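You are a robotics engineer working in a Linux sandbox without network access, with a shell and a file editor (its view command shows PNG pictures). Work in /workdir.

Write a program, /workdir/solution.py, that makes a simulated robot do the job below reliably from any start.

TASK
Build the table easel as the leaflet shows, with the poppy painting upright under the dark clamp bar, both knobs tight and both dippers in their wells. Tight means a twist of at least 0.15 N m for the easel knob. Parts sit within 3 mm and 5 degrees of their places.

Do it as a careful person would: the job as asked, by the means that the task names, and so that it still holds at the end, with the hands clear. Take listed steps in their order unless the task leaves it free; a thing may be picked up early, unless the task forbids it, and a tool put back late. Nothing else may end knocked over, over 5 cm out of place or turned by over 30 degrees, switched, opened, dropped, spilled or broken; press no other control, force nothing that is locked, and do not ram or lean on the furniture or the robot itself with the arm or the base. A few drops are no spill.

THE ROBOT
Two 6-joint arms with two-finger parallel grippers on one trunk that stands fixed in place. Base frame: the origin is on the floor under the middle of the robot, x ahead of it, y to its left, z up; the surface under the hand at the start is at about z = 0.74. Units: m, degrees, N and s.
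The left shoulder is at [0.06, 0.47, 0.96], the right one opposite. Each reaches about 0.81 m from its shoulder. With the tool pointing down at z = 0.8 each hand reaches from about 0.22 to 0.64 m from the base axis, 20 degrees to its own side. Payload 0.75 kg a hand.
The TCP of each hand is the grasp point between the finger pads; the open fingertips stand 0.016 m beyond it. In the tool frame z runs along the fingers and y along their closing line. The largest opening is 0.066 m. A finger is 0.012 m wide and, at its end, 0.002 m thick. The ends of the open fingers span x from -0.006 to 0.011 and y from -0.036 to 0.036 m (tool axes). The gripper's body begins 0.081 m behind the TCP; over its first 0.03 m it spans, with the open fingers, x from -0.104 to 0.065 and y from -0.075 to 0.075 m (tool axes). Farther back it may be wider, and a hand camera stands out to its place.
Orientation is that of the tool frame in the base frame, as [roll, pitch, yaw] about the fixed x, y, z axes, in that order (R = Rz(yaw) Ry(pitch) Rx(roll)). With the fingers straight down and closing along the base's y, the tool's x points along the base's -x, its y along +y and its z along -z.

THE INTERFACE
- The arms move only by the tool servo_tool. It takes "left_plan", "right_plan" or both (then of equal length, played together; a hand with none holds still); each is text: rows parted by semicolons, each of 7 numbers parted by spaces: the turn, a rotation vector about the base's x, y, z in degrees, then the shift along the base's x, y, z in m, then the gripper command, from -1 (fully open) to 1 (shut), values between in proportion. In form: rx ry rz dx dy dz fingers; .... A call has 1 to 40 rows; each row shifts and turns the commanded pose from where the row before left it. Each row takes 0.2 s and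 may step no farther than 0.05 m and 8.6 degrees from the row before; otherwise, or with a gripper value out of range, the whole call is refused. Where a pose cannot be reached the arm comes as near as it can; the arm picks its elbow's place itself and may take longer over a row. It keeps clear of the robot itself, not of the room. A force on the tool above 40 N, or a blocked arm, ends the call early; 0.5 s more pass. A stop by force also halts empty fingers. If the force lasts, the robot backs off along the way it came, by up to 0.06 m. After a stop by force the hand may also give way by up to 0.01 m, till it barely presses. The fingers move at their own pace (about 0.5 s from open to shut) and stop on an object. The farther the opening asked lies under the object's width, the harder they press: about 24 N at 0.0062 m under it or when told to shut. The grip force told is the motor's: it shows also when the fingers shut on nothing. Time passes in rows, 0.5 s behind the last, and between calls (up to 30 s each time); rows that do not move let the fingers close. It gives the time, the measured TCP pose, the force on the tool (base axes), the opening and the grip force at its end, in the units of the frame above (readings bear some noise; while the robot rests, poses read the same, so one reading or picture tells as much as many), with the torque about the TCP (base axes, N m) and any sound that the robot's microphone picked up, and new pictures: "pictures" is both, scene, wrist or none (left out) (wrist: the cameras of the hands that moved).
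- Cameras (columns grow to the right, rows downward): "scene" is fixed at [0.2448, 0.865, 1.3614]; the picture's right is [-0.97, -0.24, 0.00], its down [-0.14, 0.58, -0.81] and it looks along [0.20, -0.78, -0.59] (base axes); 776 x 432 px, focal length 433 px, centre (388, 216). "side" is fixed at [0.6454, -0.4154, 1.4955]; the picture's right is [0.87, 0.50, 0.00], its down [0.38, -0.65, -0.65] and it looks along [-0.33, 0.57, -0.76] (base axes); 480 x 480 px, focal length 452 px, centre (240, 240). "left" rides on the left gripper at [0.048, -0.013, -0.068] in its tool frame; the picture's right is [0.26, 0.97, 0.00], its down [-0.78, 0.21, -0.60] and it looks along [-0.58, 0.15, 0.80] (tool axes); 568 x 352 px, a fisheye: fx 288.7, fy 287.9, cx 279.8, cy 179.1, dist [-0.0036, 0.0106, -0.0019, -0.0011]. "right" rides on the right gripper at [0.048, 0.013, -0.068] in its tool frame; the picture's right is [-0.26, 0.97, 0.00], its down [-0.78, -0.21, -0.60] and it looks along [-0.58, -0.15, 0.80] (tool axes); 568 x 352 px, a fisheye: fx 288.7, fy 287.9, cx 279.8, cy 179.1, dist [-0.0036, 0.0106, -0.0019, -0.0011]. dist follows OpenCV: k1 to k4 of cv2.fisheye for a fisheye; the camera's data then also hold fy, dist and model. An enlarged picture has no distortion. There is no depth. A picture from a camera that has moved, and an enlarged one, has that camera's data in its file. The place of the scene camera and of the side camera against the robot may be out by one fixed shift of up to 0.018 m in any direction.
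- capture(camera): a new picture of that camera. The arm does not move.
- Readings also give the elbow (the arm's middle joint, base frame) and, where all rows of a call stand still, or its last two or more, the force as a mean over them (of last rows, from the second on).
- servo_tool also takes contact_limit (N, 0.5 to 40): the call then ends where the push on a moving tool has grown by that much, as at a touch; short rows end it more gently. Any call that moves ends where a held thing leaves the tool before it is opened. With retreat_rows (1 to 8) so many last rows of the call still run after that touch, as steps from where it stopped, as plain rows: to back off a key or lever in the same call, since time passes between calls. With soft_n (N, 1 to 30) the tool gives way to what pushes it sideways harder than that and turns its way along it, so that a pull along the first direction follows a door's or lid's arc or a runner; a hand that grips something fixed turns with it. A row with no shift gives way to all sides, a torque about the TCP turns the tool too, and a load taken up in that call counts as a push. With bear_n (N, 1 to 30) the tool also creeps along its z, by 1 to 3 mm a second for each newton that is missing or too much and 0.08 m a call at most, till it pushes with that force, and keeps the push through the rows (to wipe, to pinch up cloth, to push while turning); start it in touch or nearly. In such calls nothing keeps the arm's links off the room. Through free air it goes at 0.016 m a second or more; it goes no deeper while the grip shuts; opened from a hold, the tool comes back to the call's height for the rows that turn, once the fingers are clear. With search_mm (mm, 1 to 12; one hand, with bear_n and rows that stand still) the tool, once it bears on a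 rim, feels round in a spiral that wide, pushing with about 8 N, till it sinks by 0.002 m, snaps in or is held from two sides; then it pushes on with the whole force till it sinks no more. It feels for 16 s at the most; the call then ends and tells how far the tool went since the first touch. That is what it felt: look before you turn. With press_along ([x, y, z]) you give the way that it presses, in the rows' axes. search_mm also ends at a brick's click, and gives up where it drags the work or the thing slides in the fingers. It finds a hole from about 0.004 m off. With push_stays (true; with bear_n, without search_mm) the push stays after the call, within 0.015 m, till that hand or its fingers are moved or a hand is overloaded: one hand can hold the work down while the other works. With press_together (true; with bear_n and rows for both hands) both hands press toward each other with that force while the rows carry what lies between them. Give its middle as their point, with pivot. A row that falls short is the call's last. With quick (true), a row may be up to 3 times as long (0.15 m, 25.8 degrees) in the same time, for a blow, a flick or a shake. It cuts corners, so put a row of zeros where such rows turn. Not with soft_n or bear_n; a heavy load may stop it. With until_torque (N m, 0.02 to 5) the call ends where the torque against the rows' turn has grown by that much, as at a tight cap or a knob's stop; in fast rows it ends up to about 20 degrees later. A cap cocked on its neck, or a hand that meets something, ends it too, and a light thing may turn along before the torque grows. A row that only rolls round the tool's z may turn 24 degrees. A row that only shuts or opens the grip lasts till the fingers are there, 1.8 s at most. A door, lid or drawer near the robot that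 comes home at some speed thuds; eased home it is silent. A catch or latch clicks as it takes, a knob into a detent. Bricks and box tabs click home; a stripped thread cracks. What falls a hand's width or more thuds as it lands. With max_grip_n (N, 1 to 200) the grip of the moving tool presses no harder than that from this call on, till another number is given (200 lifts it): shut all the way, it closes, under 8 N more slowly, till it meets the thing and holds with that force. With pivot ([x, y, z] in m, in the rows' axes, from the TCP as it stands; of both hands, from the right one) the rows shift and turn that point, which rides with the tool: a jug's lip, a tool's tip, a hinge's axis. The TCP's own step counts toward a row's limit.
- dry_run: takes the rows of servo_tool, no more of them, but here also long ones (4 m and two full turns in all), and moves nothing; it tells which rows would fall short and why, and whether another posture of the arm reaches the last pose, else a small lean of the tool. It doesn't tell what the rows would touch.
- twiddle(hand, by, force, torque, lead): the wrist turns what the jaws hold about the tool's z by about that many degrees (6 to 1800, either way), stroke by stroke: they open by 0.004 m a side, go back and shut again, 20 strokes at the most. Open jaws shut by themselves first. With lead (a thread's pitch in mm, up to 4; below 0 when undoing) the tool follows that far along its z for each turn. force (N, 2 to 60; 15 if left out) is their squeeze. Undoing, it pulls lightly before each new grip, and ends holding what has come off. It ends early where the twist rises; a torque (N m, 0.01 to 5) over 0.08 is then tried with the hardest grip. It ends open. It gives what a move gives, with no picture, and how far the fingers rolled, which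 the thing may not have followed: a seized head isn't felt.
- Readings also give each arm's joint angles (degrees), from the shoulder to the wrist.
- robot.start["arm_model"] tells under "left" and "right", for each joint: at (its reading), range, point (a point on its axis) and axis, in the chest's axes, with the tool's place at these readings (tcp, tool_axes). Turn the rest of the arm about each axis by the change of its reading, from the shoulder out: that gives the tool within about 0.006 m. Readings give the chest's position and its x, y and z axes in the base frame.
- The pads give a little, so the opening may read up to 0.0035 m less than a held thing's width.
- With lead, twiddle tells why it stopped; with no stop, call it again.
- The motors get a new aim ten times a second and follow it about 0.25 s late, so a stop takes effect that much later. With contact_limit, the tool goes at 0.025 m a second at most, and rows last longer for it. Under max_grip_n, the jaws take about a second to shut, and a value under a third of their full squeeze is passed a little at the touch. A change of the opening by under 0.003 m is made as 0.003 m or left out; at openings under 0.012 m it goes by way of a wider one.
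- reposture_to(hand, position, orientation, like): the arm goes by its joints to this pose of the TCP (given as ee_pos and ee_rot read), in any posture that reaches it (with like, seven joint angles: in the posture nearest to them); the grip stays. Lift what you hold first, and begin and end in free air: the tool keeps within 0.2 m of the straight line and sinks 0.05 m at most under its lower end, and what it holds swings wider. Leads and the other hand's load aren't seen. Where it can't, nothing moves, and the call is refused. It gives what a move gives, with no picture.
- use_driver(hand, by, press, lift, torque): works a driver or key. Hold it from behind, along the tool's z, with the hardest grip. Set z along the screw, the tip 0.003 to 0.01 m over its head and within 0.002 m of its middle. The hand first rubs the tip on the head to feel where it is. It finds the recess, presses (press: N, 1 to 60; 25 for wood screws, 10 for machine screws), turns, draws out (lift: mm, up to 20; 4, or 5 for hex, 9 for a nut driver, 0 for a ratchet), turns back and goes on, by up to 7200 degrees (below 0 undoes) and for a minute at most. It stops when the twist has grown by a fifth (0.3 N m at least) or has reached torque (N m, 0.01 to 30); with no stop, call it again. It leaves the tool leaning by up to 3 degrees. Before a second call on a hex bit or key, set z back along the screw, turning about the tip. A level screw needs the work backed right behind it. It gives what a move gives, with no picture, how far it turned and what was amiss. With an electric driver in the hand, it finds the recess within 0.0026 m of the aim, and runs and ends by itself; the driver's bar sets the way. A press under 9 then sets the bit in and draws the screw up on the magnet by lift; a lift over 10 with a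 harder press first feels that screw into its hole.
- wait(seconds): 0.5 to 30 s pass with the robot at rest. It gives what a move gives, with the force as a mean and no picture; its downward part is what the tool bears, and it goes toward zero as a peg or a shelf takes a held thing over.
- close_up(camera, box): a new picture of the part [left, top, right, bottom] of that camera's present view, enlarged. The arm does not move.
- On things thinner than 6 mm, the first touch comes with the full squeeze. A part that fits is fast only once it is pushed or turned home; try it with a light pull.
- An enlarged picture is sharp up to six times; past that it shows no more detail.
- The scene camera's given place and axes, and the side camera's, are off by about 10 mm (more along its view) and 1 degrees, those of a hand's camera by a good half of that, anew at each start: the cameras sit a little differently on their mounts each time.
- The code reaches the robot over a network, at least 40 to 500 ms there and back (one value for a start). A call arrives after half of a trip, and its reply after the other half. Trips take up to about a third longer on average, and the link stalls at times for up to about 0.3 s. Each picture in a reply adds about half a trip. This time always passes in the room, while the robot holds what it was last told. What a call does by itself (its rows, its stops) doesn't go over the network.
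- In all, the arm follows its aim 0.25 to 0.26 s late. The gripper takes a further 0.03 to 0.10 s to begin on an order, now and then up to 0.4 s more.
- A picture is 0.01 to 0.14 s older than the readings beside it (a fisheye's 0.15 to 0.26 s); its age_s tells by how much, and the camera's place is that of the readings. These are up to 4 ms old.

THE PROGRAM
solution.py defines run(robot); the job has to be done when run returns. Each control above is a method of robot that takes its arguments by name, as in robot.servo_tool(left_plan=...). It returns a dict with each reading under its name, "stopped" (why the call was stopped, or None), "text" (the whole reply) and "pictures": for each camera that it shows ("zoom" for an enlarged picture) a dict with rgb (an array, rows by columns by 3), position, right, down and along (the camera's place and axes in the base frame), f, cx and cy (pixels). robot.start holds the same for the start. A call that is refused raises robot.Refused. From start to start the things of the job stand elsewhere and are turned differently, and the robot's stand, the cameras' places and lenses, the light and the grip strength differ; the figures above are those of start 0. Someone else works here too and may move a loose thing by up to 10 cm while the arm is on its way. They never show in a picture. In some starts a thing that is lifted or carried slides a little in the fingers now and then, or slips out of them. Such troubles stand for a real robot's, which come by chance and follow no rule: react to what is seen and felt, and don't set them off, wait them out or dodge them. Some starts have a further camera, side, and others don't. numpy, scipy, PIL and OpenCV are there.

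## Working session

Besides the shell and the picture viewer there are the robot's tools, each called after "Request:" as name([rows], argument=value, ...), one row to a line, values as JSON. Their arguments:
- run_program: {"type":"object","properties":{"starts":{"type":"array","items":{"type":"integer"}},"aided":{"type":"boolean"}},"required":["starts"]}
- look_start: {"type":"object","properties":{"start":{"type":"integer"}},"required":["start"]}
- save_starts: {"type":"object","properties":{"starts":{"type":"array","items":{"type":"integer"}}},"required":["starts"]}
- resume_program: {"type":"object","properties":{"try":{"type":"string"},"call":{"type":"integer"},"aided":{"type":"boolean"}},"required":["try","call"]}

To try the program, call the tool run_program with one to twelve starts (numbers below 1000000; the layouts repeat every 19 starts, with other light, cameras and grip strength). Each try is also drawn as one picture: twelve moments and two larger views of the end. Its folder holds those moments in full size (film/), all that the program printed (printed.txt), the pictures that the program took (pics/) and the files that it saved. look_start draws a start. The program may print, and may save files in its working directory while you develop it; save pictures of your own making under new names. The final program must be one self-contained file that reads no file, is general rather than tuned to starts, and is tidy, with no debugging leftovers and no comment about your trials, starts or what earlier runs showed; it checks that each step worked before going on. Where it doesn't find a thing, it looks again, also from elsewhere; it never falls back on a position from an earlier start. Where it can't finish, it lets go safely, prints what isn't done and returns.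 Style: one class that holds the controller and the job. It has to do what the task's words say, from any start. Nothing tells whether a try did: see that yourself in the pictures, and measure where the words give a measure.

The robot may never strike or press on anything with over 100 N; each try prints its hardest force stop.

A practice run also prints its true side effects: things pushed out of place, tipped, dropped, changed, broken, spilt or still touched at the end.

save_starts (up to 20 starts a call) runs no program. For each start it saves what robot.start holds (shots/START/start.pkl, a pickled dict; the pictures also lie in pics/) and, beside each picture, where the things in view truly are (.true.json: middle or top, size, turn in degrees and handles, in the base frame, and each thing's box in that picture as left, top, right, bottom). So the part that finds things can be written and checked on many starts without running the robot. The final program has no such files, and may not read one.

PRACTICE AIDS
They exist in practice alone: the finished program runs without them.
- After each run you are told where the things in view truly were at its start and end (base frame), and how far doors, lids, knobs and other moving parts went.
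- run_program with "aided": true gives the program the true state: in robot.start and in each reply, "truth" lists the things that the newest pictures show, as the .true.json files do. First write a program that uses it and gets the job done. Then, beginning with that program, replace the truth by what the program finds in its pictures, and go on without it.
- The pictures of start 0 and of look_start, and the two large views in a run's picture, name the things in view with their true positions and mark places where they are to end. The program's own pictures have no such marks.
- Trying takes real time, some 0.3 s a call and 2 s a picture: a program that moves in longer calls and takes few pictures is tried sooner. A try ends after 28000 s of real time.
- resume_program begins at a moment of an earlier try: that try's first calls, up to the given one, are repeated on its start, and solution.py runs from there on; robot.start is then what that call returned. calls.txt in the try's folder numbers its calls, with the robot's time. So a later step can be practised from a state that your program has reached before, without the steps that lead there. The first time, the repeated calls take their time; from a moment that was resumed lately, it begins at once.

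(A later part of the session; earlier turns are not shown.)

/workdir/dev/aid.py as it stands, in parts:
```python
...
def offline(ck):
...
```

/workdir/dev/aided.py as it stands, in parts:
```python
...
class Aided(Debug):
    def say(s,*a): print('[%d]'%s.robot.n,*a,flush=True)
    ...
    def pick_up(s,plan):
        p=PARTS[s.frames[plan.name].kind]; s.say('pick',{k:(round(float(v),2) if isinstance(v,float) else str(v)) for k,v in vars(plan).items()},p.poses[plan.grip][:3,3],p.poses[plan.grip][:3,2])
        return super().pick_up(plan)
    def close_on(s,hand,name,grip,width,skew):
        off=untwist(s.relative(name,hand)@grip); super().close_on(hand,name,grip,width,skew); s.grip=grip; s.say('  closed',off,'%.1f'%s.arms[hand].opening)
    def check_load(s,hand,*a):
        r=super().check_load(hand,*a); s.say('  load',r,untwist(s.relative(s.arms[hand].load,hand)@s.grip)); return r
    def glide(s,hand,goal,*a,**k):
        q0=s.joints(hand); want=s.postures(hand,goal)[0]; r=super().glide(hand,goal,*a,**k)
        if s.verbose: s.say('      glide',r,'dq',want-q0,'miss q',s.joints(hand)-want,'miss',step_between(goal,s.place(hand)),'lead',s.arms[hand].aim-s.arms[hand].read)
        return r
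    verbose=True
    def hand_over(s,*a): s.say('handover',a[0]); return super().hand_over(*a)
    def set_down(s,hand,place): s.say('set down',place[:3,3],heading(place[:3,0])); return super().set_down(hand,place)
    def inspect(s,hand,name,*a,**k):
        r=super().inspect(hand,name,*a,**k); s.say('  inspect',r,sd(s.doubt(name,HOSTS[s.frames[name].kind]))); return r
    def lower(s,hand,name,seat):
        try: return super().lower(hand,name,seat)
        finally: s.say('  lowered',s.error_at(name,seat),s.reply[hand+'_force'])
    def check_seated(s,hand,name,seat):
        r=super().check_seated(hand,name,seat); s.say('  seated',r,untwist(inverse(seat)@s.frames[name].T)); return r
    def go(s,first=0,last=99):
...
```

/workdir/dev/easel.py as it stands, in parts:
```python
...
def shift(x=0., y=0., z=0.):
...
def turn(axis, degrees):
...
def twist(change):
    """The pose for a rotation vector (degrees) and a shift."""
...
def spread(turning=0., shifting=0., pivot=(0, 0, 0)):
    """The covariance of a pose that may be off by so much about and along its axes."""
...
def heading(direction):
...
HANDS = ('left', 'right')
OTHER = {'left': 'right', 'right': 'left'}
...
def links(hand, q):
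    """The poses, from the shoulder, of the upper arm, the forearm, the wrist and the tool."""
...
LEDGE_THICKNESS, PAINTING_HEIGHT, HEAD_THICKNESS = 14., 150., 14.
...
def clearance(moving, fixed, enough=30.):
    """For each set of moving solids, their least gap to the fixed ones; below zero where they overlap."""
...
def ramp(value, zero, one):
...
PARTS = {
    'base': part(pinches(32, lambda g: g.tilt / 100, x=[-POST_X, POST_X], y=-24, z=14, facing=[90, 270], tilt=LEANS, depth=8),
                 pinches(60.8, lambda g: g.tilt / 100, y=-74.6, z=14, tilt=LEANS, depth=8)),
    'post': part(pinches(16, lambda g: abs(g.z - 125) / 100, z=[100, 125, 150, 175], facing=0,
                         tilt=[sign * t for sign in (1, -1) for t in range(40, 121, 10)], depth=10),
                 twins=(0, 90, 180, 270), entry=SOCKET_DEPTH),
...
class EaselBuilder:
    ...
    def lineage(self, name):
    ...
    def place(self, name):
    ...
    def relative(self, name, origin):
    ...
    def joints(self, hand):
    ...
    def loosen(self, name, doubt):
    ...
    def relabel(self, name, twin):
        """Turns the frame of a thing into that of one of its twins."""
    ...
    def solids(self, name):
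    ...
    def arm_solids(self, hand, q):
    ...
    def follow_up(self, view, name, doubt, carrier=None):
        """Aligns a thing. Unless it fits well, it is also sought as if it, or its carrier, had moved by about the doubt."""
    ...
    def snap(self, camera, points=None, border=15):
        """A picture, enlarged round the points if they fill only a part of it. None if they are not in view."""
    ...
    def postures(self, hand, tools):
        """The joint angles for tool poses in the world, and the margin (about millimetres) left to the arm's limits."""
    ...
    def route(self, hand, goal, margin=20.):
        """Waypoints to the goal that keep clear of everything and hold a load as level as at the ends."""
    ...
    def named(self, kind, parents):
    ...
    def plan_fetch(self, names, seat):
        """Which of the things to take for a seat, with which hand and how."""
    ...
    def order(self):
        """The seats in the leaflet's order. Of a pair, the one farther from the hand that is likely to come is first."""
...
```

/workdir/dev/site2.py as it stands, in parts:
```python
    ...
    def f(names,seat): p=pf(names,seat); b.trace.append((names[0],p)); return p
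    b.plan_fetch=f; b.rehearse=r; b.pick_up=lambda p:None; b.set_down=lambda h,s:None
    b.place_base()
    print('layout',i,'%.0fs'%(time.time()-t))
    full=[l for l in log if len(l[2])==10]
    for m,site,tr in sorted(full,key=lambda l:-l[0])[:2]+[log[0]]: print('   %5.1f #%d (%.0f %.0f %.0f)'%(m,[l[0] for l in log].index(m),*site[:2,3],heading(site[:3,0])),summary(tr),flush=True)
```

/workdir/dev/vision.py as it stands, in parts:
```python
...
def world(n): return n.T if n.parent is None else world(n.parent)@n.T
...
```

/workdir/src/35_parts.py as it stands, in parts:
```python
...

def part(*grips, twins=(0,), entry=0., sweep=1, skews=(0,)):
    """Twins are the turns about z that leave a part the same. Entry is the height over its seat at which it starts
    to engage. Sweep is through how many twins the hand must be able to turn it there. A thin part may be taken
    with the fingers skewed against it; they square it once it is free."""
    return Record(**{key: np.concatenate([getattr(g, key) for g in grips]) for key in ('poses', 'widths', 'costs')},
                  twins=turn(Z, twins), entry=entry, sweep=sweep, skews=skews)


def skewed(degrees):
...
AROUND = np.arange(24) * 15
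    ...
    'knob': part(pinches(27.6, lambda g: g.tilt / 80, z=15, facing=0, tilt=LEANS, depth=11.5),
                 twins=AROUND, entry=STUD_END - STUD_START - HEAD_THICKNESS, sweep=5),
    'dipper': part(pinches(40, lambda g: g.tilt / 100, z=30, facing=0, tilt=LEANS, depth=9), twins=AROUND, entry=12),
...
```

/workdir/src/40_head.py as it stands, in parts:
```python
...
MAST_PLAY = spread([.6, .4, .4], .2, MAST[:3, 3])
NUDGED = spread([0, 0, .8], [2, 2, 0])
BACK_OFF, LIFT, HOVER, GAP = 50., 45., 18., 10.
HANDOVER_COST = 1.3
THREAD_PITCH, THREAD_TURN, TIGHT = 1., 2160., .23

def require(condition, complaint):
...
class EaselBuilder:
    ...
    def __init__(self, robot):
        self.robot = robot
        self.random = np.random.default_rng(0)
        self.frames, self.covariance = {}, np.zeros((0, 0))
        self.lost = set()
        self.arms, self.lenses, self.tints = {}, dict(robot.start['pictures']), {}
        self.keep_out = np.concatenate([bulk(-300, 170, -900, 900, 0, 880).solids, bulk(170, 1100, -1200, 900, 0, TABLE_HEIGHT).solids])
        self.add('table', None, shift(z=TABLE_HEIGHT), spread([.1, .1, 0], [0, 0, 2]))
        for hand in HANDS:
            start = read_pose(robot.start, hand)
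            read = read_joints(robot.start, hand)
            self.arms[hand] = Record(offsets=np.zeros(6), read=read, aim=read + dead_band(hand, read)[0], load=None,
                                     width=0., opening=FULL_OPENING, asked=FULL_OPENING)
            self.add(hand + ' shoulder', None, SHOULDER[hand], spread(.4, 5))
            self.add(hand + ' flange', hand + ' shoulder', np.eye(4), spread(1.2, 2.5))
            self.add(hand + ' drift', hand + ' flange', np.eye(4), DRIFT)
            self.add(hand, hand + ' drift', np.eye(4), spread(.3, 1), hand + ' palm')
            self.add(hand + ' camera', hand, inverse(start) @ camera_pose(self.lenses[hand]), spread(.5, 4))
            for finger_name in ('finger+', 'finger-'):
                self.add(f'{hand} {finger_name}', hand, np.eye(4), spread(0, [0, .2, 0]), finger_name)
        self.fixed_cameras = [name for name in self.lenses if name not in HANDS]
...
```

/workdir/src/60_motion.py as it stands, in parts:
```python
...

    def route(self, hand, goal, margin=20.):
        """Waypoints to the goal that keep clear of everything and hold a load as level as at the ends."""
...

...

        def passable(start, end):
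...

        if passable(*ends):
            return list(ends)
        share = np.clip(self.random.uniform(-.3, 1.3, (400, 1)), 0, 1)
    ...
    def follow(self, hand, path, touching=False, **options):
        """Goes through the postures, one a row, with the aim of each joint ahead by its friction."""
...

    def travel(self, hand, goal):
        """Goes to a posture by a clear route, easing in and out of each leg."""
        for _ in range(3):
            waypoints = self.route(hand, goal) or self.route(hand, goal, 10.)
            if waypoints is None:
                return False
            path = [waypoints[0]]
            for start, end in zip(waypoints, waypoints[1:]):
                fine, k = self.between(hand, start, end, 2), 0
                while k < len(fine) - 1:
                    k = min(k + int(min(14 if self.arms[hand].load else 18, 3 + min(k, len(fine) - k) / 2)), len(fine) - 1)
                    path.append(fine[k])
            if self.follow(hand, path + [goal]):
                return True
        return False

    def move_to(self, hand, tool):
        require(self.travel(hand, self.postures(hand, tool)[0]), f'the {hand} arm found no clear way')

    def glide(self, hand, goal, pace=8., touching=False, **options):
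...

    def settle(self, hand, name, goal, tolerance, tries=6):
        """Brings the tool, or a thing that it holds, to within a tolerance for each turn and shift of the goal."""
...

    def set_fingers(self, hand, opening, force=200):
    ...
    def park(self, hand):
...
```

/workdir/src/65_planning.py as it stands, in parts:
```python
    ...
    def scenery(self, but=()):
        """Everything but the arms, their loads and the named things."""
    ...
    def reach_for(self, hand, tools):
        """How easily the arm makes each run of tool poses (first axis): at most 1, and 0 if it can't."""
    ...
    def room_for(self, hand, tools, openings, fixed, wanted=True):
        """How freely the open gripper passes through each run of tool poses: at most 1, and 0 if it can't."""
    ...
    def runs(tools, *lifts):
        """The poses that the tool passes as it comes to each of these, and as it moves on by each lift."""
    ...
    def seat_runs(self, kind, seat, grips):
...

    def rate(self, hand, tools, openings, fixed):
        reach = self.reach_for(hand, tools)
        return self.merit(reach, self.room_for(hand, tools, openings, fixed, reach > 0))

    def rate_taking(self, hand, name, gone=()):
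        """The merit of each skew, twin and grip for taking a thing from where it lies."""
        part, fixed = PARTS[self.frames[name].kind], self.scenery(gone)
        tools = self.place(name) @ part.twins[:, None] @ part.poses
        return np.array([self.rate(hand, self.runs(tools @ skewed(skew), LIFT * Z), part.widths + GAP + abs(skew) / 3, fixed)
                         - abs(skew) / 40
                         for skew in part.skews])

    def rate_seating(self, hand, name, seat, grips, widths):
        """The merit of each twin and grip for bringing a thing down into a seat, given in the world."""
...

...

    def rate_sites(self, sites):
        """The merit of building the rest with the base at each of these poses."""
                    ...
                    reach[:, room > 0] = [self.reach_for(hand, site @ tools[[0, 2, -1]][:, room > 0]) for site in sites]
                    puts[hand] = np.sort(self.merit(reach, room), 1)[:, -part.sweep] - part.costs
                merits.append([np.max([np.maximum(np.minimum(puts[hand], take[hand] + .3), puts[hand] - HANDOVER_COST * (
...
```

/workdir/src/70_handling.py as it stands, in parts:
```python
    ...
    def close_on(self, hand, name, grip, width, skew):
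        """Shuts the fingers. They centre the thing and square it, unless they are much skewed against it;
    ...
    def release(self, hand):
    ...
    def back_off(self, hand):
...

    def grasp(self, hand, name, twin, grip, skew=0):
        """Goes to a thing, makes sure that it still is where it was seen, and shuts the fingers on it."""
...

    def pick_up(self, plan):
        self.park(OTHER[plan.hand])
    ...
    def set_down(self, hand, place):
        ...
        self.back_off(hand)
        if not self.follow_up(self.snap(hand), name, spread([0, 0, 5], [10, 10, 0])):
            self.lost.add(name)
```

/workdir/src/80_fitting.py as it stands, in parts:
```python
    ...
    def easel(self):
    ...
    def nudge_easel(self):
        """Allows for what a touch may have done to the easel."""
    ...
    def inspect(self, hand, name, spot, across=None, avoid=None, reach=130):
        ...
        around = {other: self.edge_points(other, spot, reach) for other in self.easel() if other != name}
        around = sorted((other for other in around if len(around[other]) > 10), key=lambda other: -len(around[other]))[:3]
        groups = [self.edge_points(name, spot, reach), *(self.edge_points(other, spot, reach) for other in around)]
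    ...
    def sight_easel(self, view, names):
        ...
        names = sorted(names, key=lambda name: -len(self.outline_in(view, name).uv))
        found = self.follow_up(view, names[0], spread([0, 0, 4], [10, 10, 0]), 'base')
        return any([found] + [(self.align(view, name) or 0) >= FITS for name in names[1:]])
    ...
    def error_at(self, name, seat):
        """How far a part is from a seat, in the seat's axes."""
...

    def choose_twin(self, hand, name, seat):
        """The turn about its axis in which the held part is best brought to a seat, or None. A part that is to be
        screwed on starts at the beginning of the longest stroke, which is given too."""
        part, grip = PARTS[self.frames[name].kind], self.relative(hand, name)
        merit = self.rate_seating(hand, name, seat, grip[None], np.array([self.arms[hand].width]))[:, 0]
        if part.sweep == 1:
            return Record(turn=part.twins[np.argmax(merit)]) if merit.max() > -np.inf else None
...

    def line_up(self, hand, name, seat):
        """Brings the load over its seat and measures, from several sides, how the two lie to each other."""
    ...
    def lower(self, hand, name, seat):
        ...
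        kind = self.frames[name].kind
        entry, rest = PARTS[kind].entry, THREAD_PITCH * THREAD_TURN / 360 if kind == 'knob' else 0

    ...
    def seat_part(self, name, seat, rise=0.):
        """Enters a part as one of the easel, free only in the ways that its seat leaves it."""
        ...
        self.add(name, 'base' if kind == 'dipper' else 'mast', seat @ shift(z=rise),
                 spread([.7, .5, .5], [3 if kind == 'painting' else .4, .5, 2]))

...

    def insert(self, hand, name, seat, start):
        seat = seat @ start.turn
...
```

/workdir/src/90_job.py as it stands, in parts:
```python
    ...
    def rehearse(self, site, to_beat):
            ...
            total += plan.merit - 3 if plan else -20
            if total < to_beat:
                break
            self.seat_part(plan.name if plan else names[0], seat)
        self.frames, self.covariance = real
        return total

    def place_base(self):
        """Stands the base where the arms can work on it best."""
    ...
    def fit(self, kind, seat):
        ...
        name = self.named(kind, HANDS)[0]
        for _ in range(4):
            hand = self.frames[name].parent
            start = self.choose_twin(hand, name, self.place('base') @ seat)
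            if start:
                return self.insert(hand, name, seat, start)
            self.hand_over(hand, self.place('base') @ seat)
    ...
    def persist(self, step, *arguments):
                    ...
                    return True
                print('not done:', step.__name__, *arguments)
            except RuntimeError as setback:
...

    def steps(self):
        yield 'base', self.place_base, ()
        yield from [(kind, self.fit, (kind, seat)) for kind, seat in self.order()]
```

View /workdir/runs/024_start11/film.png

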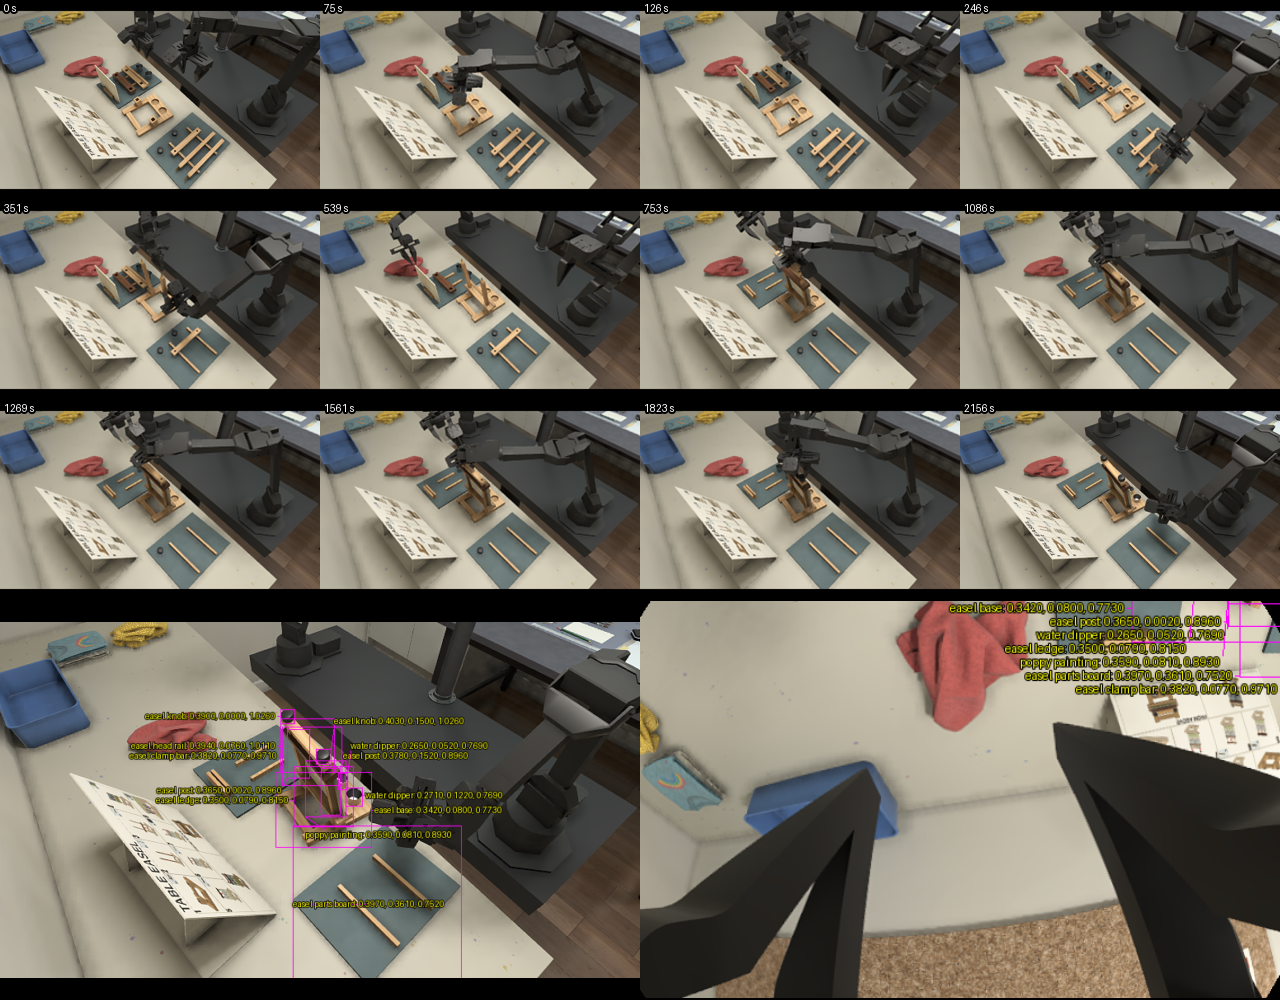

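```bash
cd /workdir/dev; cat > t2.py <<'E'
from aid import *
b=offline('/workdir/runs/024_start11/ck_s6.pk')
seat=[s for k,s in b.order() if k=='knob'][0]
p=b.plan_fetch(b.named('knob',['table']),b.place('base')@seat); print(p)
part=PARTS['knob']; b.relabel(p.name,part.twins[p.twin]); h='left'; b.arms[h].opening=37.6
goal=b.postures(h,b.place(p.name)@part.poses[p.grip]@shift(z=-50))[0]
print('from',b.joints(h),'goal',goal)
w=b.route(h,goal); print(np.array(w))
for a,c in zip(w,w[1:]):
  for q in np.linspace(a,c,8):
    A=b.arm_solids(h,q); L=[b.place('left shoulder')@T for T in links(h,q)]
    g={n:clearance(A[None,1:],b.solids(n),200.)[0] for n in b.frames if b.frames[n].kind and 'table' in b.lineage(n)}
    n=min(g,key=g.get); print(q.round(),'elbow',L[1][:3,3].round(),'wrist',L[2][:3,3].round(),'tcp',L[3][:3,3].round(),n,round(g[n]),[round(clearance(A[None,1:],k[None],200.)[0]) for k in b.keep_out])
print(b.place('base')[:3,3],heading(b.place('base')[:3,0]))
for k in (6,7,8,10):
    b=offline('/workdir/runs/024_start11/ck_s%d.pk'%k); print(k,b.place('base')[:3,3],heading(b.place('base')[:3,0]))
E
python t2.py; grep -n "call 43[345]" ../runs/024*/printed.txt | cut -c1-700; sed -n '430,438p' ../runs/024*/calls.txt; ls ../runs/024*/v04[34]*
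```

```text
namespace(name='knob 2', hand='left', skew=0, twin=np.int64(3), grip=np.int64(11), ease=np.float64(1.2628242574640847), merit=np.float64(1.8849011756914476))
from [  4.31 -24.92  93.61   0.48  91.82  -0.82] goal [ 42.45  50.08  76.46 -47.61  79.11 129.04]
[[  4.31 -24.92  93.61   0.48  91.82  -0.82]
 [ 42.45  50.08  76.46 -47.61  79.11 129.04]]
[  4. -25.  94.   0.  92.  -1.] elbow [  -9.  474. 1258.] wrist [ 270.  452. 1368.] tcp [ 337.  446. 1180.] base 200 [200, 200, 200, 200]
[ 10. -14.  91.  -6.  90.  18.] elbow [  48.  471. 1266.] wrist [ 336.  421. 1335.] tcp [ 384.  436. 1142.] base 200 [200, 200, 200, 200]
[ 15.  -3.  89. -13.  88.  36.] elbow [ 103.  457. 1264.] wrist [ 392.  379. 1290.] tcp [ 426.  417. 1097.] base 200 [200, 200, 200, 200]
[ 21.   7.  86. -20.  86.  55.] elbow [ 154.  434. 1251.] wrist [ 434.  328. 1234.] tcp [ 460.  392. 1046.] base 200 [200, 200, 200, 200]
[ 26.  18.  84. -27.  85.  73.] elbow [ 197.  402. 1228.] wrist [ 461.  273. 1168.] tcp [486. 362. 991.] post 2 129 [200, 200, 200, 200]
[ 32.  29.  81. -34.  83.  92.] elbow [ 231.  365. 1196.] wrist [ 471.  218. 1094.] tcp [502. 329. 931.] post 2 64 [200, 200, 200, 186]
[ 37.  39.  79. -41.  81. 110.] elbow [ 252.  326. 1155.] wrist [ 464.  167. 1013.] tcp [507. 296. 867.] head rail 2 [200, 200, 200, 164]
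[ 42.  50.  76. -48.  79. 129.] elbow [ 262.  287. 1108.] wrist [440. 124. 929.] tcp [503. 264. 801.] clamp bar -42 [185, 157, 200, 153]
[345.99  69.92 739.68] -89.38635018452355
6 [345.99  69.92 739.68] -89.38635018452355
7 [340.73  76.69 739.79] -94.18322009544046
8 [341.23  79.01 739.8 ] -94.66315655566598
10 [342.1   78.73 739.71] -94.7770708676214
227:  !! call 433 servo_tool stopped in row 23 (left hand): the arm was blocked (forearm on something outside); the commanded pose is now the measured one ["left joints allow a turn about the tool's z of: [290.0, -50.0]", 'the left forearm leant on something, up to 45 N', 'hardest press of base, trunk or arm so far: 38 N', 'stopped in row 23 (left hand): the arm was blocked (forearm on something outside); the commanded pose is now the measured one']
228:  !! call 434 servo_tool stopped in row 7 (left hand): the arm was blocked (forearm on something outside); the commanded pose is now the measured one ["left joints allow a turn about the tool's z of: [300.0, -40.0]", 'the left forearm leant on something, up to 45 N', 'hardest press of base, trunk or arm so far: 43 N', 'stopped in row 7 (left hand): the arm was blocked (forearm on something outside); the commanded pose is now the measured one']
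229:  !! call 435 servo_tool stopped in row 7 (left hand): the arm was blocked (forearm on something outside); the commanded pose is now the measured one ["left joints allow a turn about the tool's z of: [300.0, -40.0]", 'the left forearm leant on something, up to 46 N', 'hardest press of base, trunk or arm so far: 44 N', 'stopped in row 7 (left hand): the arm was blocked (forearm on something outside); the commanded pose is now the measured one']
430 797.2 s close_up
431 802.3 s servo_tool
432 803.3 s servo_tool
433 808.3 s servo_tool
434 810.3 s servo_tool
435 812.3 s servo_tool
436 813.4 s servo_tool
437 822.1 s servo_tool
438 823.1 s servo_tool
../runs/024_start11/v0430_right.jpg
../runs/024_start11/v0440_left.jpg
../runs/024_start11/v0443_left.jpg
```

```bash
cd /workdir; python - <<'E'
import re,numpy as np
np.set_printoptions(suppress=True,precision=2,linewidth=200)
R=[]
for l in open('runs/024_start11/printed.txt'):
    if 'glide' in l:
        a=[np.array(x.split(),float) for x in re.findall(r'\[([^\]]*)\]',l)]; R.append(np.concatenate(a))
R=np.array(R); n=R[:,0]; dq=R[:,1:7]; mq=R[:,7:13]; m=R[:,13:19]; lead=R[:,19:25]
print(len(R))
for j in range(6):
    out=''
    for lo,hi in ((-99,-3),(-3,-1),(-1,-.4),(-.4,-.15),(-.15,-.05),(-.05,.05),(.05,.15),(.15,.4),(.4,1),(1,3),(3,99)):
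        k=(dq[:,j]>lo)&(dq[:,j]<=hi); out+=' %5.2f±%.2f(%2d)'%(np.median(mq[k,j]),mq[k,j].std(),k.sum()) if k.any() else ' '*15
    print(j,out)
E
grep -A0 -E "^\[(9[5-9]|10[0-5]|12[0-9]|24[2-9]|25[0-5])\]" runs/024*/printed.txt | grep glide | sed 's/      glide True//' | cut -c1-210
```

```text
345
0  -0.01±0.12( 7)  0.04±0.14( 3)  0.16±0.19( 9)  0.06±0.11(45)  0.04±0.07(79)  0.01±0.08(109) -0.01±0.09(40)  0.00±0.14(35)  0.08±0.15( 9)  0.14±0.13( 7) -0.12±0.12( 2)
1   0.46±0.71(21) -0.04±0.50(10) -0.03±0.28(24)  0.14±0.23(31)  0.03±0.16(26) -0.02±0.14(42) -0.09±0.11(37) -0.20±0.18(73) -0.30±0.33(42) -0.01±0.21(20)  0.04±0.40(19)
2  -0.11±0.77( 5)  0.16±0.47(31)  0.11±0.39(54) -0.03±0.20(33) -0.14±0.22(23)  0.02±0.18(29)  0.04±0.23(26) -0.04±0.31(44)  0.04±0.34(44)  0.09±0.28(41)  0.05±0.49(15)
3  -0.05±0.39( 7)  0.15±0.00( 1) -0.16±0.37(25) -0.06±0.29(53) -0.04±0.24(27)  0.00±0.23(41)  0.01±0.30(39) -0.14±0.29(76) -0.09±0.25(45) -0.15±0.29(24)  0.31±0.28( 7)
4   0.04±0.30(20) -0.07±0.30(40) -0.02±0.24(33) -0.06±0.24(40) -0.14±0.20(27)  0.01±0.21(34)  0.11±0.28(24) -0.02±0.26(49) -0.17±0.26(44) -0.13±0.27(13)  0.02±0.29(21)
5  -0.03±0.43( 9)  0.03±0.30(38)  0.21±0.35(69)  0.15±0.31(70)  0.14±0.21(24)  0.01±0.25(28)  0.11±0.39(19)  0.18±0.29(33)  0.15±0.39(44)  0.04±0.31( 6) -0.02±0.36( 5)
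[100]  dq [-1.02  5.1   1.66  1.03 -7.32 -1.49] miss q [-0.17 -0.5  -0.29 -0.32  0.46  0.12] miss [ 0.18 -0.34  0.04  2.09  1.55  3.78] lead [ 0.02  0.    0.1   0.12 -0.35 -0.1 ]
[101]  dq [ 0.17  0.5   0.29  0.32 -0.46 -0.12] miss q [-0.11 -0.05  0.21 -0.31 -0.55  0.13] miss [ 0.17 -0.4   0.    0.5   1.28 -0.42] lead [ 0.15  0.   -0.11  0.12  0.1  -0.1 ]
[104]  dq [-0.05  3.41  0.13  0.78 -3.18 -0.7 ] miss q [0.13 0.05 0.03 0.04 0.15 0.12] miss [-0.01  0.23  0.02 -0.97 -0.77 -0.38] lead [-0.01 -0.05  0.07  0.08 -0.35 -0.1 ]
[120]  dq [ 0.   -0.06  1.33  0.67 -0.22 -1.2 ] miss q [ 0.01  0.06 -0.42 -0.1   0.03  0.01] miss [-0.21 -0.32 -0.1   0.92 -1.13  1.75] lead [-0.01 -1.78  0.1   0.12 -0.35 -0.1 ]
[123]  dq [ 0.22  1.38  0.42  1.02  0.79 -1.5 ] miss q [-0.09  0.28  0.11 -0.11  0.2  -0.14] miss [ 0.13  0.11 -0.1  -0.42  0.91 -2.85] lead [ 0.24 -0.28 -0.01  0.23 -0.1   0.04]
[124]  dq [ 0.2   0.65 -0.04  0.58  0.32 -0.79] miss q [-0.01  0.32  0.18 -0.06  0.   -0.17] miss [ 0.35  0.19 -0.04 -0.87  0.72 -4.07] lead [ 0.16 -0.32 -0.19  0.18  0.1   0.07]
[127]  dq [ 0.17  0.53 -0.13  0.19 -0.11 -0.42] miss q [-0.1   0.4  -0.14 -0.12  0.07  0.3 ] miss [ 0.15  0.45 -0.03  0.52  0.37 -3.  ] lead [ 0.25 -0.4  -0.56  0.24 -0.42 -0.4 ]
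[128]  dq [ 0.25  0.83  0.15  0.69  0.59 -1.45] miss q [-0.12  0.26  0.18 -0.01  0.28 -0.15] miss [ 0.04  0.17 -0.01 -0.28  1.32 -2.54] lead [ 0.27 -0.26 -0.08  0.13 -0.18  0.05]
[129]  dq [ 0.27  1.   -0.22  0.56  0.38 -0.96] miss q [-0.15  0.07 -0.1   0.06  0.4   0.28] miss [-0.41  0.28  0.03  1.05  0.58  1.15] lead [ 0.3  -0.07 -0.6   0.06 -0.3  -0.38]
[242]  dq [ 0.38  0.34  0.74 -0.46 -0.73 -0.42] miss q [-0.05  0.4  -0.22  0.17  0.11  0.1 ] miss [-0.1   0.37  0.06  1.29 -0.46 -1.08] lead [ 0.15 -0.4   0.1  -0.12 -0.35 -0.1 ]
[245]  dq [ 0.12 -0.31  0.59  0.15 -0.48 -0.64] miss q [ 0.11  0.32 -0.39 -0.44  0.14  0.45] miss [ 0.38  0.26 -0.18  0.43 -0.59 -1.27] lead [ 0.04 -1.67  0.1   0.12 -0.35 -0.1 ]
[246]  dq [-0.02  0.05  1.73  1.11 -0.87 -2.12] miss q [ 0.18 -0.06 -0.02  0.06 -0.31  0.04] miss [-0.01 -0.17  0.12  0.12 -1.1   0.48] lead [-0.14 -1.61  0.12  0.06 -0.04 -0.14]
[247]  dq [-0.11  0.38  1.02  0.47 -0.25 -1.35] miss q [ 0.11 -0.09  0.39  0.23 -0.56 -0.15] miss [ 0.03 -0.04  0.39 -0.02 -0.34 -1.38] lead [-0.26  0.09 -0.29 -0.11  0.21  0.05]
[250]  dq [ 0.1   0.45  0.62 -0.1  -0.25 -1.13] miss q [ 0.3  -0.17  0.49  0.2  -0.51 -0.14] miss [ 0.07 -0.01  0.14 -1.69 -1.16 -1.42] lead [-0.15  0.17 -0.39 -0.32  0.16  0.04]
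[251]  dq [-0.2   0.67  0.72  0.55 -0.18 -1.58] miss q [ 0.19 -0.22  0.33  0.18 -0.38  0.17] miss [ 0.02  0.12  0.28 -1.07 -0.71 -0.15] lead [-0.34  0.22 -0.23 -0.06  0.03 -0.27]
[252]  dq [-0.09  0.84  0.95  0.69 -0.36 -2.11] miss q [ 0.06 -0.08  0.46  0.29 -0.25 -0.22] miss [-0.04  0.14  0.18 -1.13 -0.01 -1.4 ] lead [-0.21  0.08 -0.36 -0.17 -0.1   0.12]
[255]  dq [-0.11  1.71  2.51  2.78 -0.95 -5.2 ] miss q [ 0.11 -0.02  0.04 -0.19 -0.34  0.18] miss [ 0.31 -0.04  0.13  0.07 -0.13 -1.  ] lead [-0.26  0.02  0.06  0.31 -0.01 -0.28]
```

```bash
cd /workdir; python - <<'E'
def sub(p,a,b):
    s=open(p).read(); assert a in s,(p,a); open(p,'w').write(s.replace(a,b))
def between(p,a,b,new):
    s=open(p).read(); i=s.index(a); j=s.index(b,i) if b else len(s); open(p,'w').write(s[:i]+new+s[j:])

# planning: forearm check, strokes
between('src/65_planning.py',"    def rate(self, hand","    def rate_taking",'''    def rate(self, hand, tools, openings, fixed):
        """The merit of each run of tool poses: at most 1.5, and minus infinity if it can't be made."""
        reach = self.reach_for(hand, tools)
        room = self.room_for(hand, tools, openings, fixed, reach > 0)
        if room.any():
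            forearms = self.arm_solids(hand, self.postures(hand, tools[::2, room > 0])[0])[:, :, 1].swapaxes(0, 1)
            room[room > 0] *= ramp(clearance(forearms, fixed), 10, 30)
        return self.merit(reach, room)

''')
between('src/65_planning.py',"    def rate_seating(","    def rate_sites",'''    def strokes(self, hand, name, seat, grips):
        """How far the hand can turn a knob on its stud clockwise, starting from each twin with each grip."""
        part = PARTS['knob']
        tools = seat @ part.twins[:, None] @ grips
        q = self.postures(hand, tools)[0]
        usable = self.rate(hand, np.array([tools, shift(*THREAD_RISE * seat[:3, 2]) @ tools]), part.widths[0] + GAP, self.scenery([name])) > .9
        linked = usable & np.roll(usable, 1, 0) & (np.abs(q - np.roll(q, 1, 0)).max(-1) < 45)
        return AROUND[1] * np.cumprod([np.roll(linked, k, 0) for k in range(14)], 0).sum(0)

    def plan_strokes(self, name, seat):
        """The hand, the grip and the angles with which a knob is best screwed down."""
        part, plans = PARTS['knob'], []
        for hand in HANDS:
            strokes = self.strokes(hand, name, seat, part.poses)
            middles = (AROUND[:, None] - strokes // 2) // AROUND[1] % len(AROUND)
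            entries = self.rate(hand, self.runs(seat @ part.twins[:, None] @ part.poses), part.widths + GAP, self.scenery([name]))
            merit = np.take_along_axis(entries, middles, 0) / 3 - 2 * part.costs - 150 / np.maximum(strokes, 1)
            twin, grip = np.unravel_index(np.argmax(merit), merit.shape)
            plans.append(Record(hand=hand, grip=part.twins[twin] @ part.poses[grip], stroke=strokes[twin, grip], merit=merit[twin, grip],
                                middle=-((AROUND[twin] - AROUND[middles[twin, grip]]) % 360)))
        best = max(plans, key=lambda plan: plan.merit)
        return best if best.merit > -9 else None

    def rate_seating(self, hand, name, seat, grips, widths):
        """The merit of each twin and grip for bringing a thing down into a seat, given in the world."""
        kind = self.frames[name].kind
        merit = self.rate(hand, self.seat_runs(kind, seat, grips), widths + GAP, self.scenery([name]))
        if kind == 'knob':
            strokes = self.strokes(hand, name, seat, grips)
            return np.where(strokes >= 30, merit - 15 / np.maximum(strokes, 1), -np.inf)
        return merit

    def rate_grips(self, hand, name, seat):
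        part = PARTS[self.frames[name].kind]
        return self.rate_seating(hand, name, seat, part.poses, part.widths).max(0) - part.costs

''')
sub('src/65_planning.py',"np.sort(self.merit(reach, room), 1)[:, -part.sweep] - part.costs","np.sort(self.merit(reach, room), 1)[:, -6 if kind == 'knob' else -1] - part.costs")
sub('src/35_parts.py',"entry=0., sweep=1, skews=(0,)):","entry=0., skews=(0,)):")
sub('src/35_parts.py',"""    to engage. Sweep is through how many twins the hand must be able to turn it there. A thin part may be taken
    with the fingers skewed against it; they square it once it is free.""","""    to engage. Skews are the angles by which the fingers may be out of square with it when they take it.""")
sub('src/35_parts.py',"entry=entry, sweep=sweep, skews","entry=entry, skews")
sub('src/35_parts.py',"- HEAD_THICKNESS, sweep=5)","- HEAD_THICKNESS)")
sub('src/40_head.py',"THREAD_PITCH, THREAD_TURN, TIGHT = 1., 2160., .23","THREAD_RISE, THREAD_TURN, TIGHT = 6., 2160., .2")
sub('src/40_head.py',"self.lost = set()","self.lost, self.turned = set(), {}")

# motion: refuse colliding goals, retreat after a stop
sub('src/60_motion.py',"        if passable(*ends):\n","        if end_room[1] < -1:\n            return None\n        if direct and passable(*ends):\n")
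sub('src/60_motion.py',"def route(self, hand, goal, margin=20.):","def route(self, hand, goal, margin, direct):")
between('src/60_motion.py',"    def travel(","    def move_to",'''    def travel(self, hand, goal):
        """Goes to a posture by a clear route, easing in and out of each leg. If stopped, it goes back and round."""
        for direct in (True, False):
            waypoints = self.route(hand, goal, 20 if direct else 40, direct) or self.route(hand, goal, 10, direct)
            if waypoints is None:
                return False
            path = [waypoints[0]]
            for start, end in zip(waypoints, waypoints[1:]):
                fine, k = self.between(hand, start, end, 2), 0
                while k < len(fine) - 1:
                    k = min(k + int(min(14 if self.arms[hand].load else 18, 3 + min(k, len(fine) - k) / 2)), len(fine) - 1)
                    path.append(fine[k])
            if self.follow(hand, path + [goal]):
                return True
            reached = np.argmin(np.abs(np.array(path) - self.joints(hand)).max(1))
            self.follow(hand, [self.joints(hand), *path[:max(reached, 1)][:-6:-1]])
        return False

''')
sub('src/60_motion.py',"tolerance, tries=6):","tolerance, tries=9):")

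# handling: approach apart from grasp
between('src/70_handling.py',"    def grasp(","    def pick_up",'''    def approach(self, hand, name, tool, opening):
        """Brings the open fingers round a thing and makes sure on the way that it still is where it was seen."""
        planned, carrier = self.place(name), 'base' if name in self.easel() else name
        self.set_fingers(hand, opening)
        self.move_to(hand, planned @ tool @ shift(z=-BACK_OFF))
        for back, tolerance in ((20, [1, 1, 1, 2, 1.5, 4]), (0, [.8, .8, .8, 1.5, 1, 1.5])):
            self.loosen(name, spread([.2, .2, .5], [1, 1, .3]))
            if not self.follow_up(self.snap(hand), name, spread([3, 3, 5], [8, 8, 3]) if carrier == name else SHOVED, carrier):
                self.lost.update([name] if self.frames[name].parent == 'table' else [])
                self.glide(hand, planned @ tool @ shift(z=-BACK_OFF))
                require(False, f'the {name} is not where it was seen')
            require(back == 0 or np.linalg.norm(((self.place(name) - planned) @ tool)[:3, 3]) < 10, f'the {name} has moved')
            self.settle(hand, hand, self.place(name) @ tool @ shift(z=-back), tolerance, 5)

    def grasp(self, hand, name, twin, grip, skew=0):
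        part = PARTS[self.frames[name].kind]
        self.relabel(name, part.twins[twin])
        self.approach(hand, name, part.poses[grip] @ skewed(skew), part.widths[grip] + GAP + abs(skew) / 3)
        self.close_on(hand, name, part.poses[grip], part.widths[grip], skew)

''')
sub('src/40_head.py',"NUDGED = spread([0, 0, .8], [2, 2, 0])","NUDGED, SHOVED = spread([0, 0, .8], [2, 2, 0]), spread([0, 0, 4], [10, 10, 0])")
sub('src/80_fitting.py',"spread([0, 0, 4], [10, 10, 0]), 'base')","SHOVED, 'base')")
sub('src/70_handling.py',"spread([0, 0, 5], [10, 10, 0])","SHOVED")

# fitting
between('src/80_fitting.py',"    def choose_twin(","    def line_up",'''    def choose_twin(self, hand, name, seat):
        """The turn about its axis in which the held part is best brought to a seat, or None."""
        merit = self.rate_seating(hand, name, seat, self.relative(hand, name)[None], np.array([self.arms[hand].width]))
        return PARTS[self.frames[name].kind].twins[np.argmax(merit)] if merit.max() > -np.inf else None

''')
sub('src/80_fitting.py',"THREAD_PITCH * THREAD_TURN / 360 if kind","THREAD_RISE if kind")
sub('src/80_fitting.py',"""                 spread([.7, .5, .5], [3 if kind == 'painting' else .4, .5, 2]))""","""                 spread(.25 if kind == 'post' else [.7, .5, .5], [3 if kind == 'painting' else .4, .5, 2]))""")
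sub('src/80_fitting.py',"key=lambda other: -len(around[other]))[:3]","key=lambda other: -len(around[other]))[:3] or ['base']")
between('src/80_fitting.py',"    def insert(",None,'''    def insert(self, hand, name, seat):
        self.park(OTHER[hand])
        self.line_up(hand, name, seat)
        self.lower(hand, name, seat)
        if self.frames[name].kind == 'knob':
            self.start_knob(hand, name, seat)
        else:
            self.glide(hand, self.place(hand), touching=True)
            self.seat_part(name, seat)
            self.release(hand)
        self.back_off(hand)
        self.nudge_easel()
        self.park(hand)
        return self.frames[name].kind == 'knob' or self.check_seated(OTHER[hand], name, seat)

    # ------------------------------------------------------------ the knobs

    def swing(self, hand, seat, grip, start, end, press=0.):
        """Turns the tool about the stud, from one angle to another."""
        angles = np.linspace(start, end, int(abs(end - start) / 7) + 2)
        tools = self.place('mast') @ seat @ shift(z=-press) @ turn(Z, angles) @ grip
        return self.follow(hand, self.postures(hand, tools)[0], touching=press > 0)

    def rise(self, name):
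        return THREAD_RISE * max(1 - self.turned[name] / THREAD_TURN, 0)

    def start_knob(self, hand, name, seat):
        """Gives the knob its first turn, pressed onto the stud, and lets it go."""
        grip, self.turned[name] = self.relative(hand, name), 0
        stroke = max(self.strokes(hand, name, self.place('mast') @ seat, grip[None])[0, 0], 30)
        self.swing(hand, seat @ shift(z=THREAD_RISE), grip, 0, -stroke, 3)
        self.turned[name] = stroke
        self.seat_part(name, seat, self.rise(name))
        self.release(hand)
        self.swing(hand, self.frames[name].T, grip, -stroke, 0)

    def regrip_knob(self, hand, name, grip, angle):
        """Turns the open fingers back to the start of the stroke and shuts them on the knob."""
        arm = self.arms[hand]
        self.swing(hand, self.frames[name].T, grip, angle, 0)
        self.loosen('base', NUDGED / 4)
        if self.follow_up(self.snap(hand), name, SHOVED / 3, 'base'):
            self.settle(hand, hand, self.place(name) @ grip, [1.5, 1.5, 3, 1.2, 1.2, 1.5], 3)
        self.set_fingers(hand, 0)
        return arm.opening > arm.width - 3

    def tighten(self, seat):
        """Screws a knob down stroke by stroke. Near the end of the thread it goes in small steps and feels the twist."""
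        name = min(self.named('knob', ['mast']), key=lambda knob: np.linalg.norm(self.error_at(knob, seat)[3:]))
        self.seat_part(name, seat, self.rise(name))
        plan = self.plan_strokes(name, self.place('mast') @ seat)
        require(plan, f'no hand can turn the {name}')
        hand, angle, free, firm = plan.hand, plan.middle, [.1], []
        self.park(OTHER[hand])
        self.arms[hand].width = PARTS['knob'].widths[0]
        self.approach(hand, name, turn(Z, angle) @ plan.grip, self.arms[hand].width + GAP)
        while len(firm) < 2 and self.turned[name] < 2 * THREAD_TURN:
            held, angle, felt = self.regrip_knob(hand, name, plan.grip, angle), 0, []
            while held and angle > -plan.stroke and len(firm) < 2 and sum(twist > TIGHT / 2 for twist in felt) < 5:
                step = min(max(THREAD_TURN - 150 - self.turned[name], 8), plan.stroke + angle)
                self.swing(hand, self.frames[name].T, plan.grip, angle, angle - step, 1)
                angle, self.turned[name] = angle - step, self.turned[name] + step
                total = self.place('mast')[:3, :3] @ seat[:3, 2] @ self.reply[hand + '_ft_torque']
                felt.append(total - np.median(free))
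                if step > 8:
                    free.append(total)
                elif felt[-1] > TIGHT:
                    firm.append(felt[-1])
            self.trace(name, felt, free)
            self.seat_part(name, seat, self.rise(name))
            self.release(hand)
            if not held:
                break
        self.swing(hand, self.frames[name].T, plan.grip, angle, plan.middle)
        self.back_off(hand)
        self.nudge_easel()
        self.park(hand)
        return len(firm) >= 2 and self.check_seated(hand, name, seat)

''')
sub('src/90_job.py',"""            start = self.choose_twin(hand, name, self.place('base') @ seat)
            if start:
                return self.insert(hand, name, seat, start)""","""            twin = self.choose_twin(hand, name, self.place('base') @ seat)
            if twin is not None:
                return self.insert(hand, name, seat @ twin)""")
sub('src/90_job.py',"""            if total < to_beat:
                break
            self.seat_part(plan.name if plan else names[0], seat)
""","""            if total < to_beat:
                break
            self.seat_part(plan.name if plan else names[0], seat)
            if kind == 'knob':
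                strokes = self.plan_strokes(plan.name if plan else names[0], site @ seat)
                total += min(strokes.merit + .5, 0) if strokes else -20
""")
between('src/90_job.py',"    def steps(self):",None,'''    def steps(self):
        yield 'base', self.place_base, ()
        for kind, seat in list(self.order()):
            yield kind, self.fit, (kind, seat)
            if kind == 'knob':
                yield 'tightening of the knob', self.tighten, (seat,)
''')
sub('src/90_job.py',"        for _ in range(4):\n            try:","        for _ in range(6):\n            try:")
sub('src/90_job.py',"print('not done:', step.__name__, *arguments)","print('setback: the result was not confirmed')")
sub('dev/aided.py',"    verbose=True\n","""    verbose=False
    def trace(s,name,felt,free):
        if len(felt)>1 or not felt or len(free)<4: s.say('   stroke',s.turned[name],np.round(felt,2).tolist(),'%.2f'%np.median(free),[round(a.opening,1) for a in s.arms.values()])
    def plan_strokes(s,name,seat):
        p=super().plan_strokes(name,seat)
        if name in s.turned and p: s.say('  strokes',p.hand,p.stroke,'lean %.0f'%np.degrees(np.arccos(-p.grip[2,2])),'%.2f'%p.merit,s.turned[name])
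        return p
""")
sub('dev/aided.py',"for k,v in vars(plan).items()}","for k,v in vars(plan).items() if k!='site'}")
sub('dev/site2.py',"    b.plan_fetch=f;","""    ps=b.plan_strokes
    def g(n,seat): p=ps(n,seat); b.trace.append(('ti%d/%d'%(p.stroke,np.degrees(np.arccos(-p.grip[2,2]))+.5) if p else 'ti',p)); return p
    b.plan_strokes=g; b.plan_fetch=f;""")
sub('dev/site2.py',"(k[:2],","(k if k[:2]=='ti' else k[:2],")
sub('dev/site2.py',"len(l[2])==10","len(l[2])==12")
sub('dev/site2.py',"[:2]+[log[0]]:","[:1]:")
sub('dev/site2.py',"    print('layout',i,'%.0fs'%(time.time()-t))","    import resource; print('L%d'%i,'%.0fs'%(time.time()-t),resource.getrusage(0).ru_maxrss//1024,end='')")
E
tools/build.sh; cd dev; (timeout 570 python site2.py 11 0 2 3 5 8 9 > /tmp/a.txt 2>&1 &) ; timeout 570 python site2.py 14 16 1 13 17 6 15 > /tmp/b.txt 2>&1; sleep 5; cat /tmp/a.txt /tmp/b.txt
```

```text
L11 64s 153    -8.6 #7 (347 100 -90) po:l2.9 po:l2.9 le:r1.0 pa:r2.4 cl:r1.7 he:l2.9 kn:l1.7 ti105/40:l-2.1 kn:l2.2 ti210/0:l-0.5 di:l2.6 di:r2.8
L0 46s 153    -6.4 #12 (345 140 60) po:l2.9 po:l2.9 le:r1.0 pa:l1.6 cl:l1.5 he:l2.9 kn:l2.6 ti210/0:l-0.2 kn:l2.7 ti210/0:l-0.3 di:l2.8 di:r2.7
L2 65s 154    -9.9 #8 (493 114 0) po:l2.9 po:l2.8 le:l1.7 pa:r0.8 cl:r1.0 he:l2.9 kn:l2.0 ti90/30:l-2.0 kn:l2.7 ti210/0:l-0.2 di:r2.3 di:r2.6
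L3 59s 160    -9.9 #1 (506 50 15) po:l2.9 po:l2.9 le:r1.0 pa:r1.2 cl:r1.5 he:l2.8 kn:l2.1 ti90/40:l-2.3 kn:l2.3 ti210/0:l-0.5 di:r2.4 di:r2.7
L5 54s 160   -13.3 #4 (440 48 -75) po:l2.9 po:l2.9 le:r1.0 pa:r1.8 cl:r0.7 he:l2.9 kn:l1.0 ti75/60:r-3.1 kn:l1.6 ti120/30:l-1.6 di:r2.8 di:r2.9
L8 44s 160    -6.2 #3 (362 66 45) po:l2.9 po:l2.6 le:r1.0 pa:r1.5 cl:r2.3 he:l2.9 kn:l2.7 ti195/0:l-0.3 kn:l2.4 ti210/0:l-0.3 di:r2.7 di:r2.8
L9 93s 160    -9.5 #5 (440 106 0) po:l2.9 po:l2.9 le:r1.0 pa:r1.4 cl:r0.2 he:l2.9 kn:l2.2 ti135/30:l-1.5 kn:l2.7 ti210/0:l-0.2 di:r2.6 di:l2.8
L14 77s 162   -10.4 #1 (447 58 0) po:l2.9 po:l2.8 le:r0.7 pa:r1.0 cl:r1.0 he:l2.9 kn:l2.1 ti105/30:l-1.8 kn:l2.0 ti210/0:l-0.2 di:r2.8 di:r2.9
L16 78s 162   -13.7 #1 (458 -31 0) po:l2.7 po:l2.7 le:r1.0 pa:r0.1 cl:r1.4 he:l2.9 kn:l1.5 ti60/40:l-3.1 kn:l1.5 ti135/20:l-1.3 di:r2.8 di:r3.0
L1 30s 162    -6.2 #3 (458 162 15) po:l2.9 po:l2.9 le:l2.3 pa:l1.3 cl:l1.8 he:l2.9 kn:l2.4 ti210/0:l-0.4 kn:l2.4 ti210/0:l-0.2 di:l2.4 di:r2.5
L13 72s 162    -9.0 #5 (441 28 0) po:l2.9 po:l2.9 le:r1.0 pa:r1.1 cl:r1.5 he:l2.9 kn:l2.0 ti105/40:l-2.1 kn:l2.6 ti210/0:l-0.2 di:r2.8 di:r3.0
L17 61s 162    -8.5 #3 (445 -25 75) po:l2.9 po:l2.8 le:r1.0 pa:r1.7 cl:r2.7 he:l2.8 kn:l1.5 ti210/0:r-0.3 kn:l1.8 ti135/10:l-1.0 di:r2.0 di:r2.7
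L6 93s 162    -9.4 #2 (430 24 0) po:l2.9 po:l2.8 le:r0.6 pa:r1.5 cl:r1.4 he:l2.9 kn:l2.0 ti90/30:l-2.1 kn:l2.1 ti210/0:l-0.2 di:r2.9 di:r3.0
L15 61s 162    -8.4 #1 (446 -27 75) po:l2.8 po:l2.9 le:r1.0 pa:r1.7 cl:r2.5 he:l2.8 kn:l1.8 ti210/0:r-0.3 kn:l1.7 ti135/10:l-1.0 di:r2.0 di:r2.8
```

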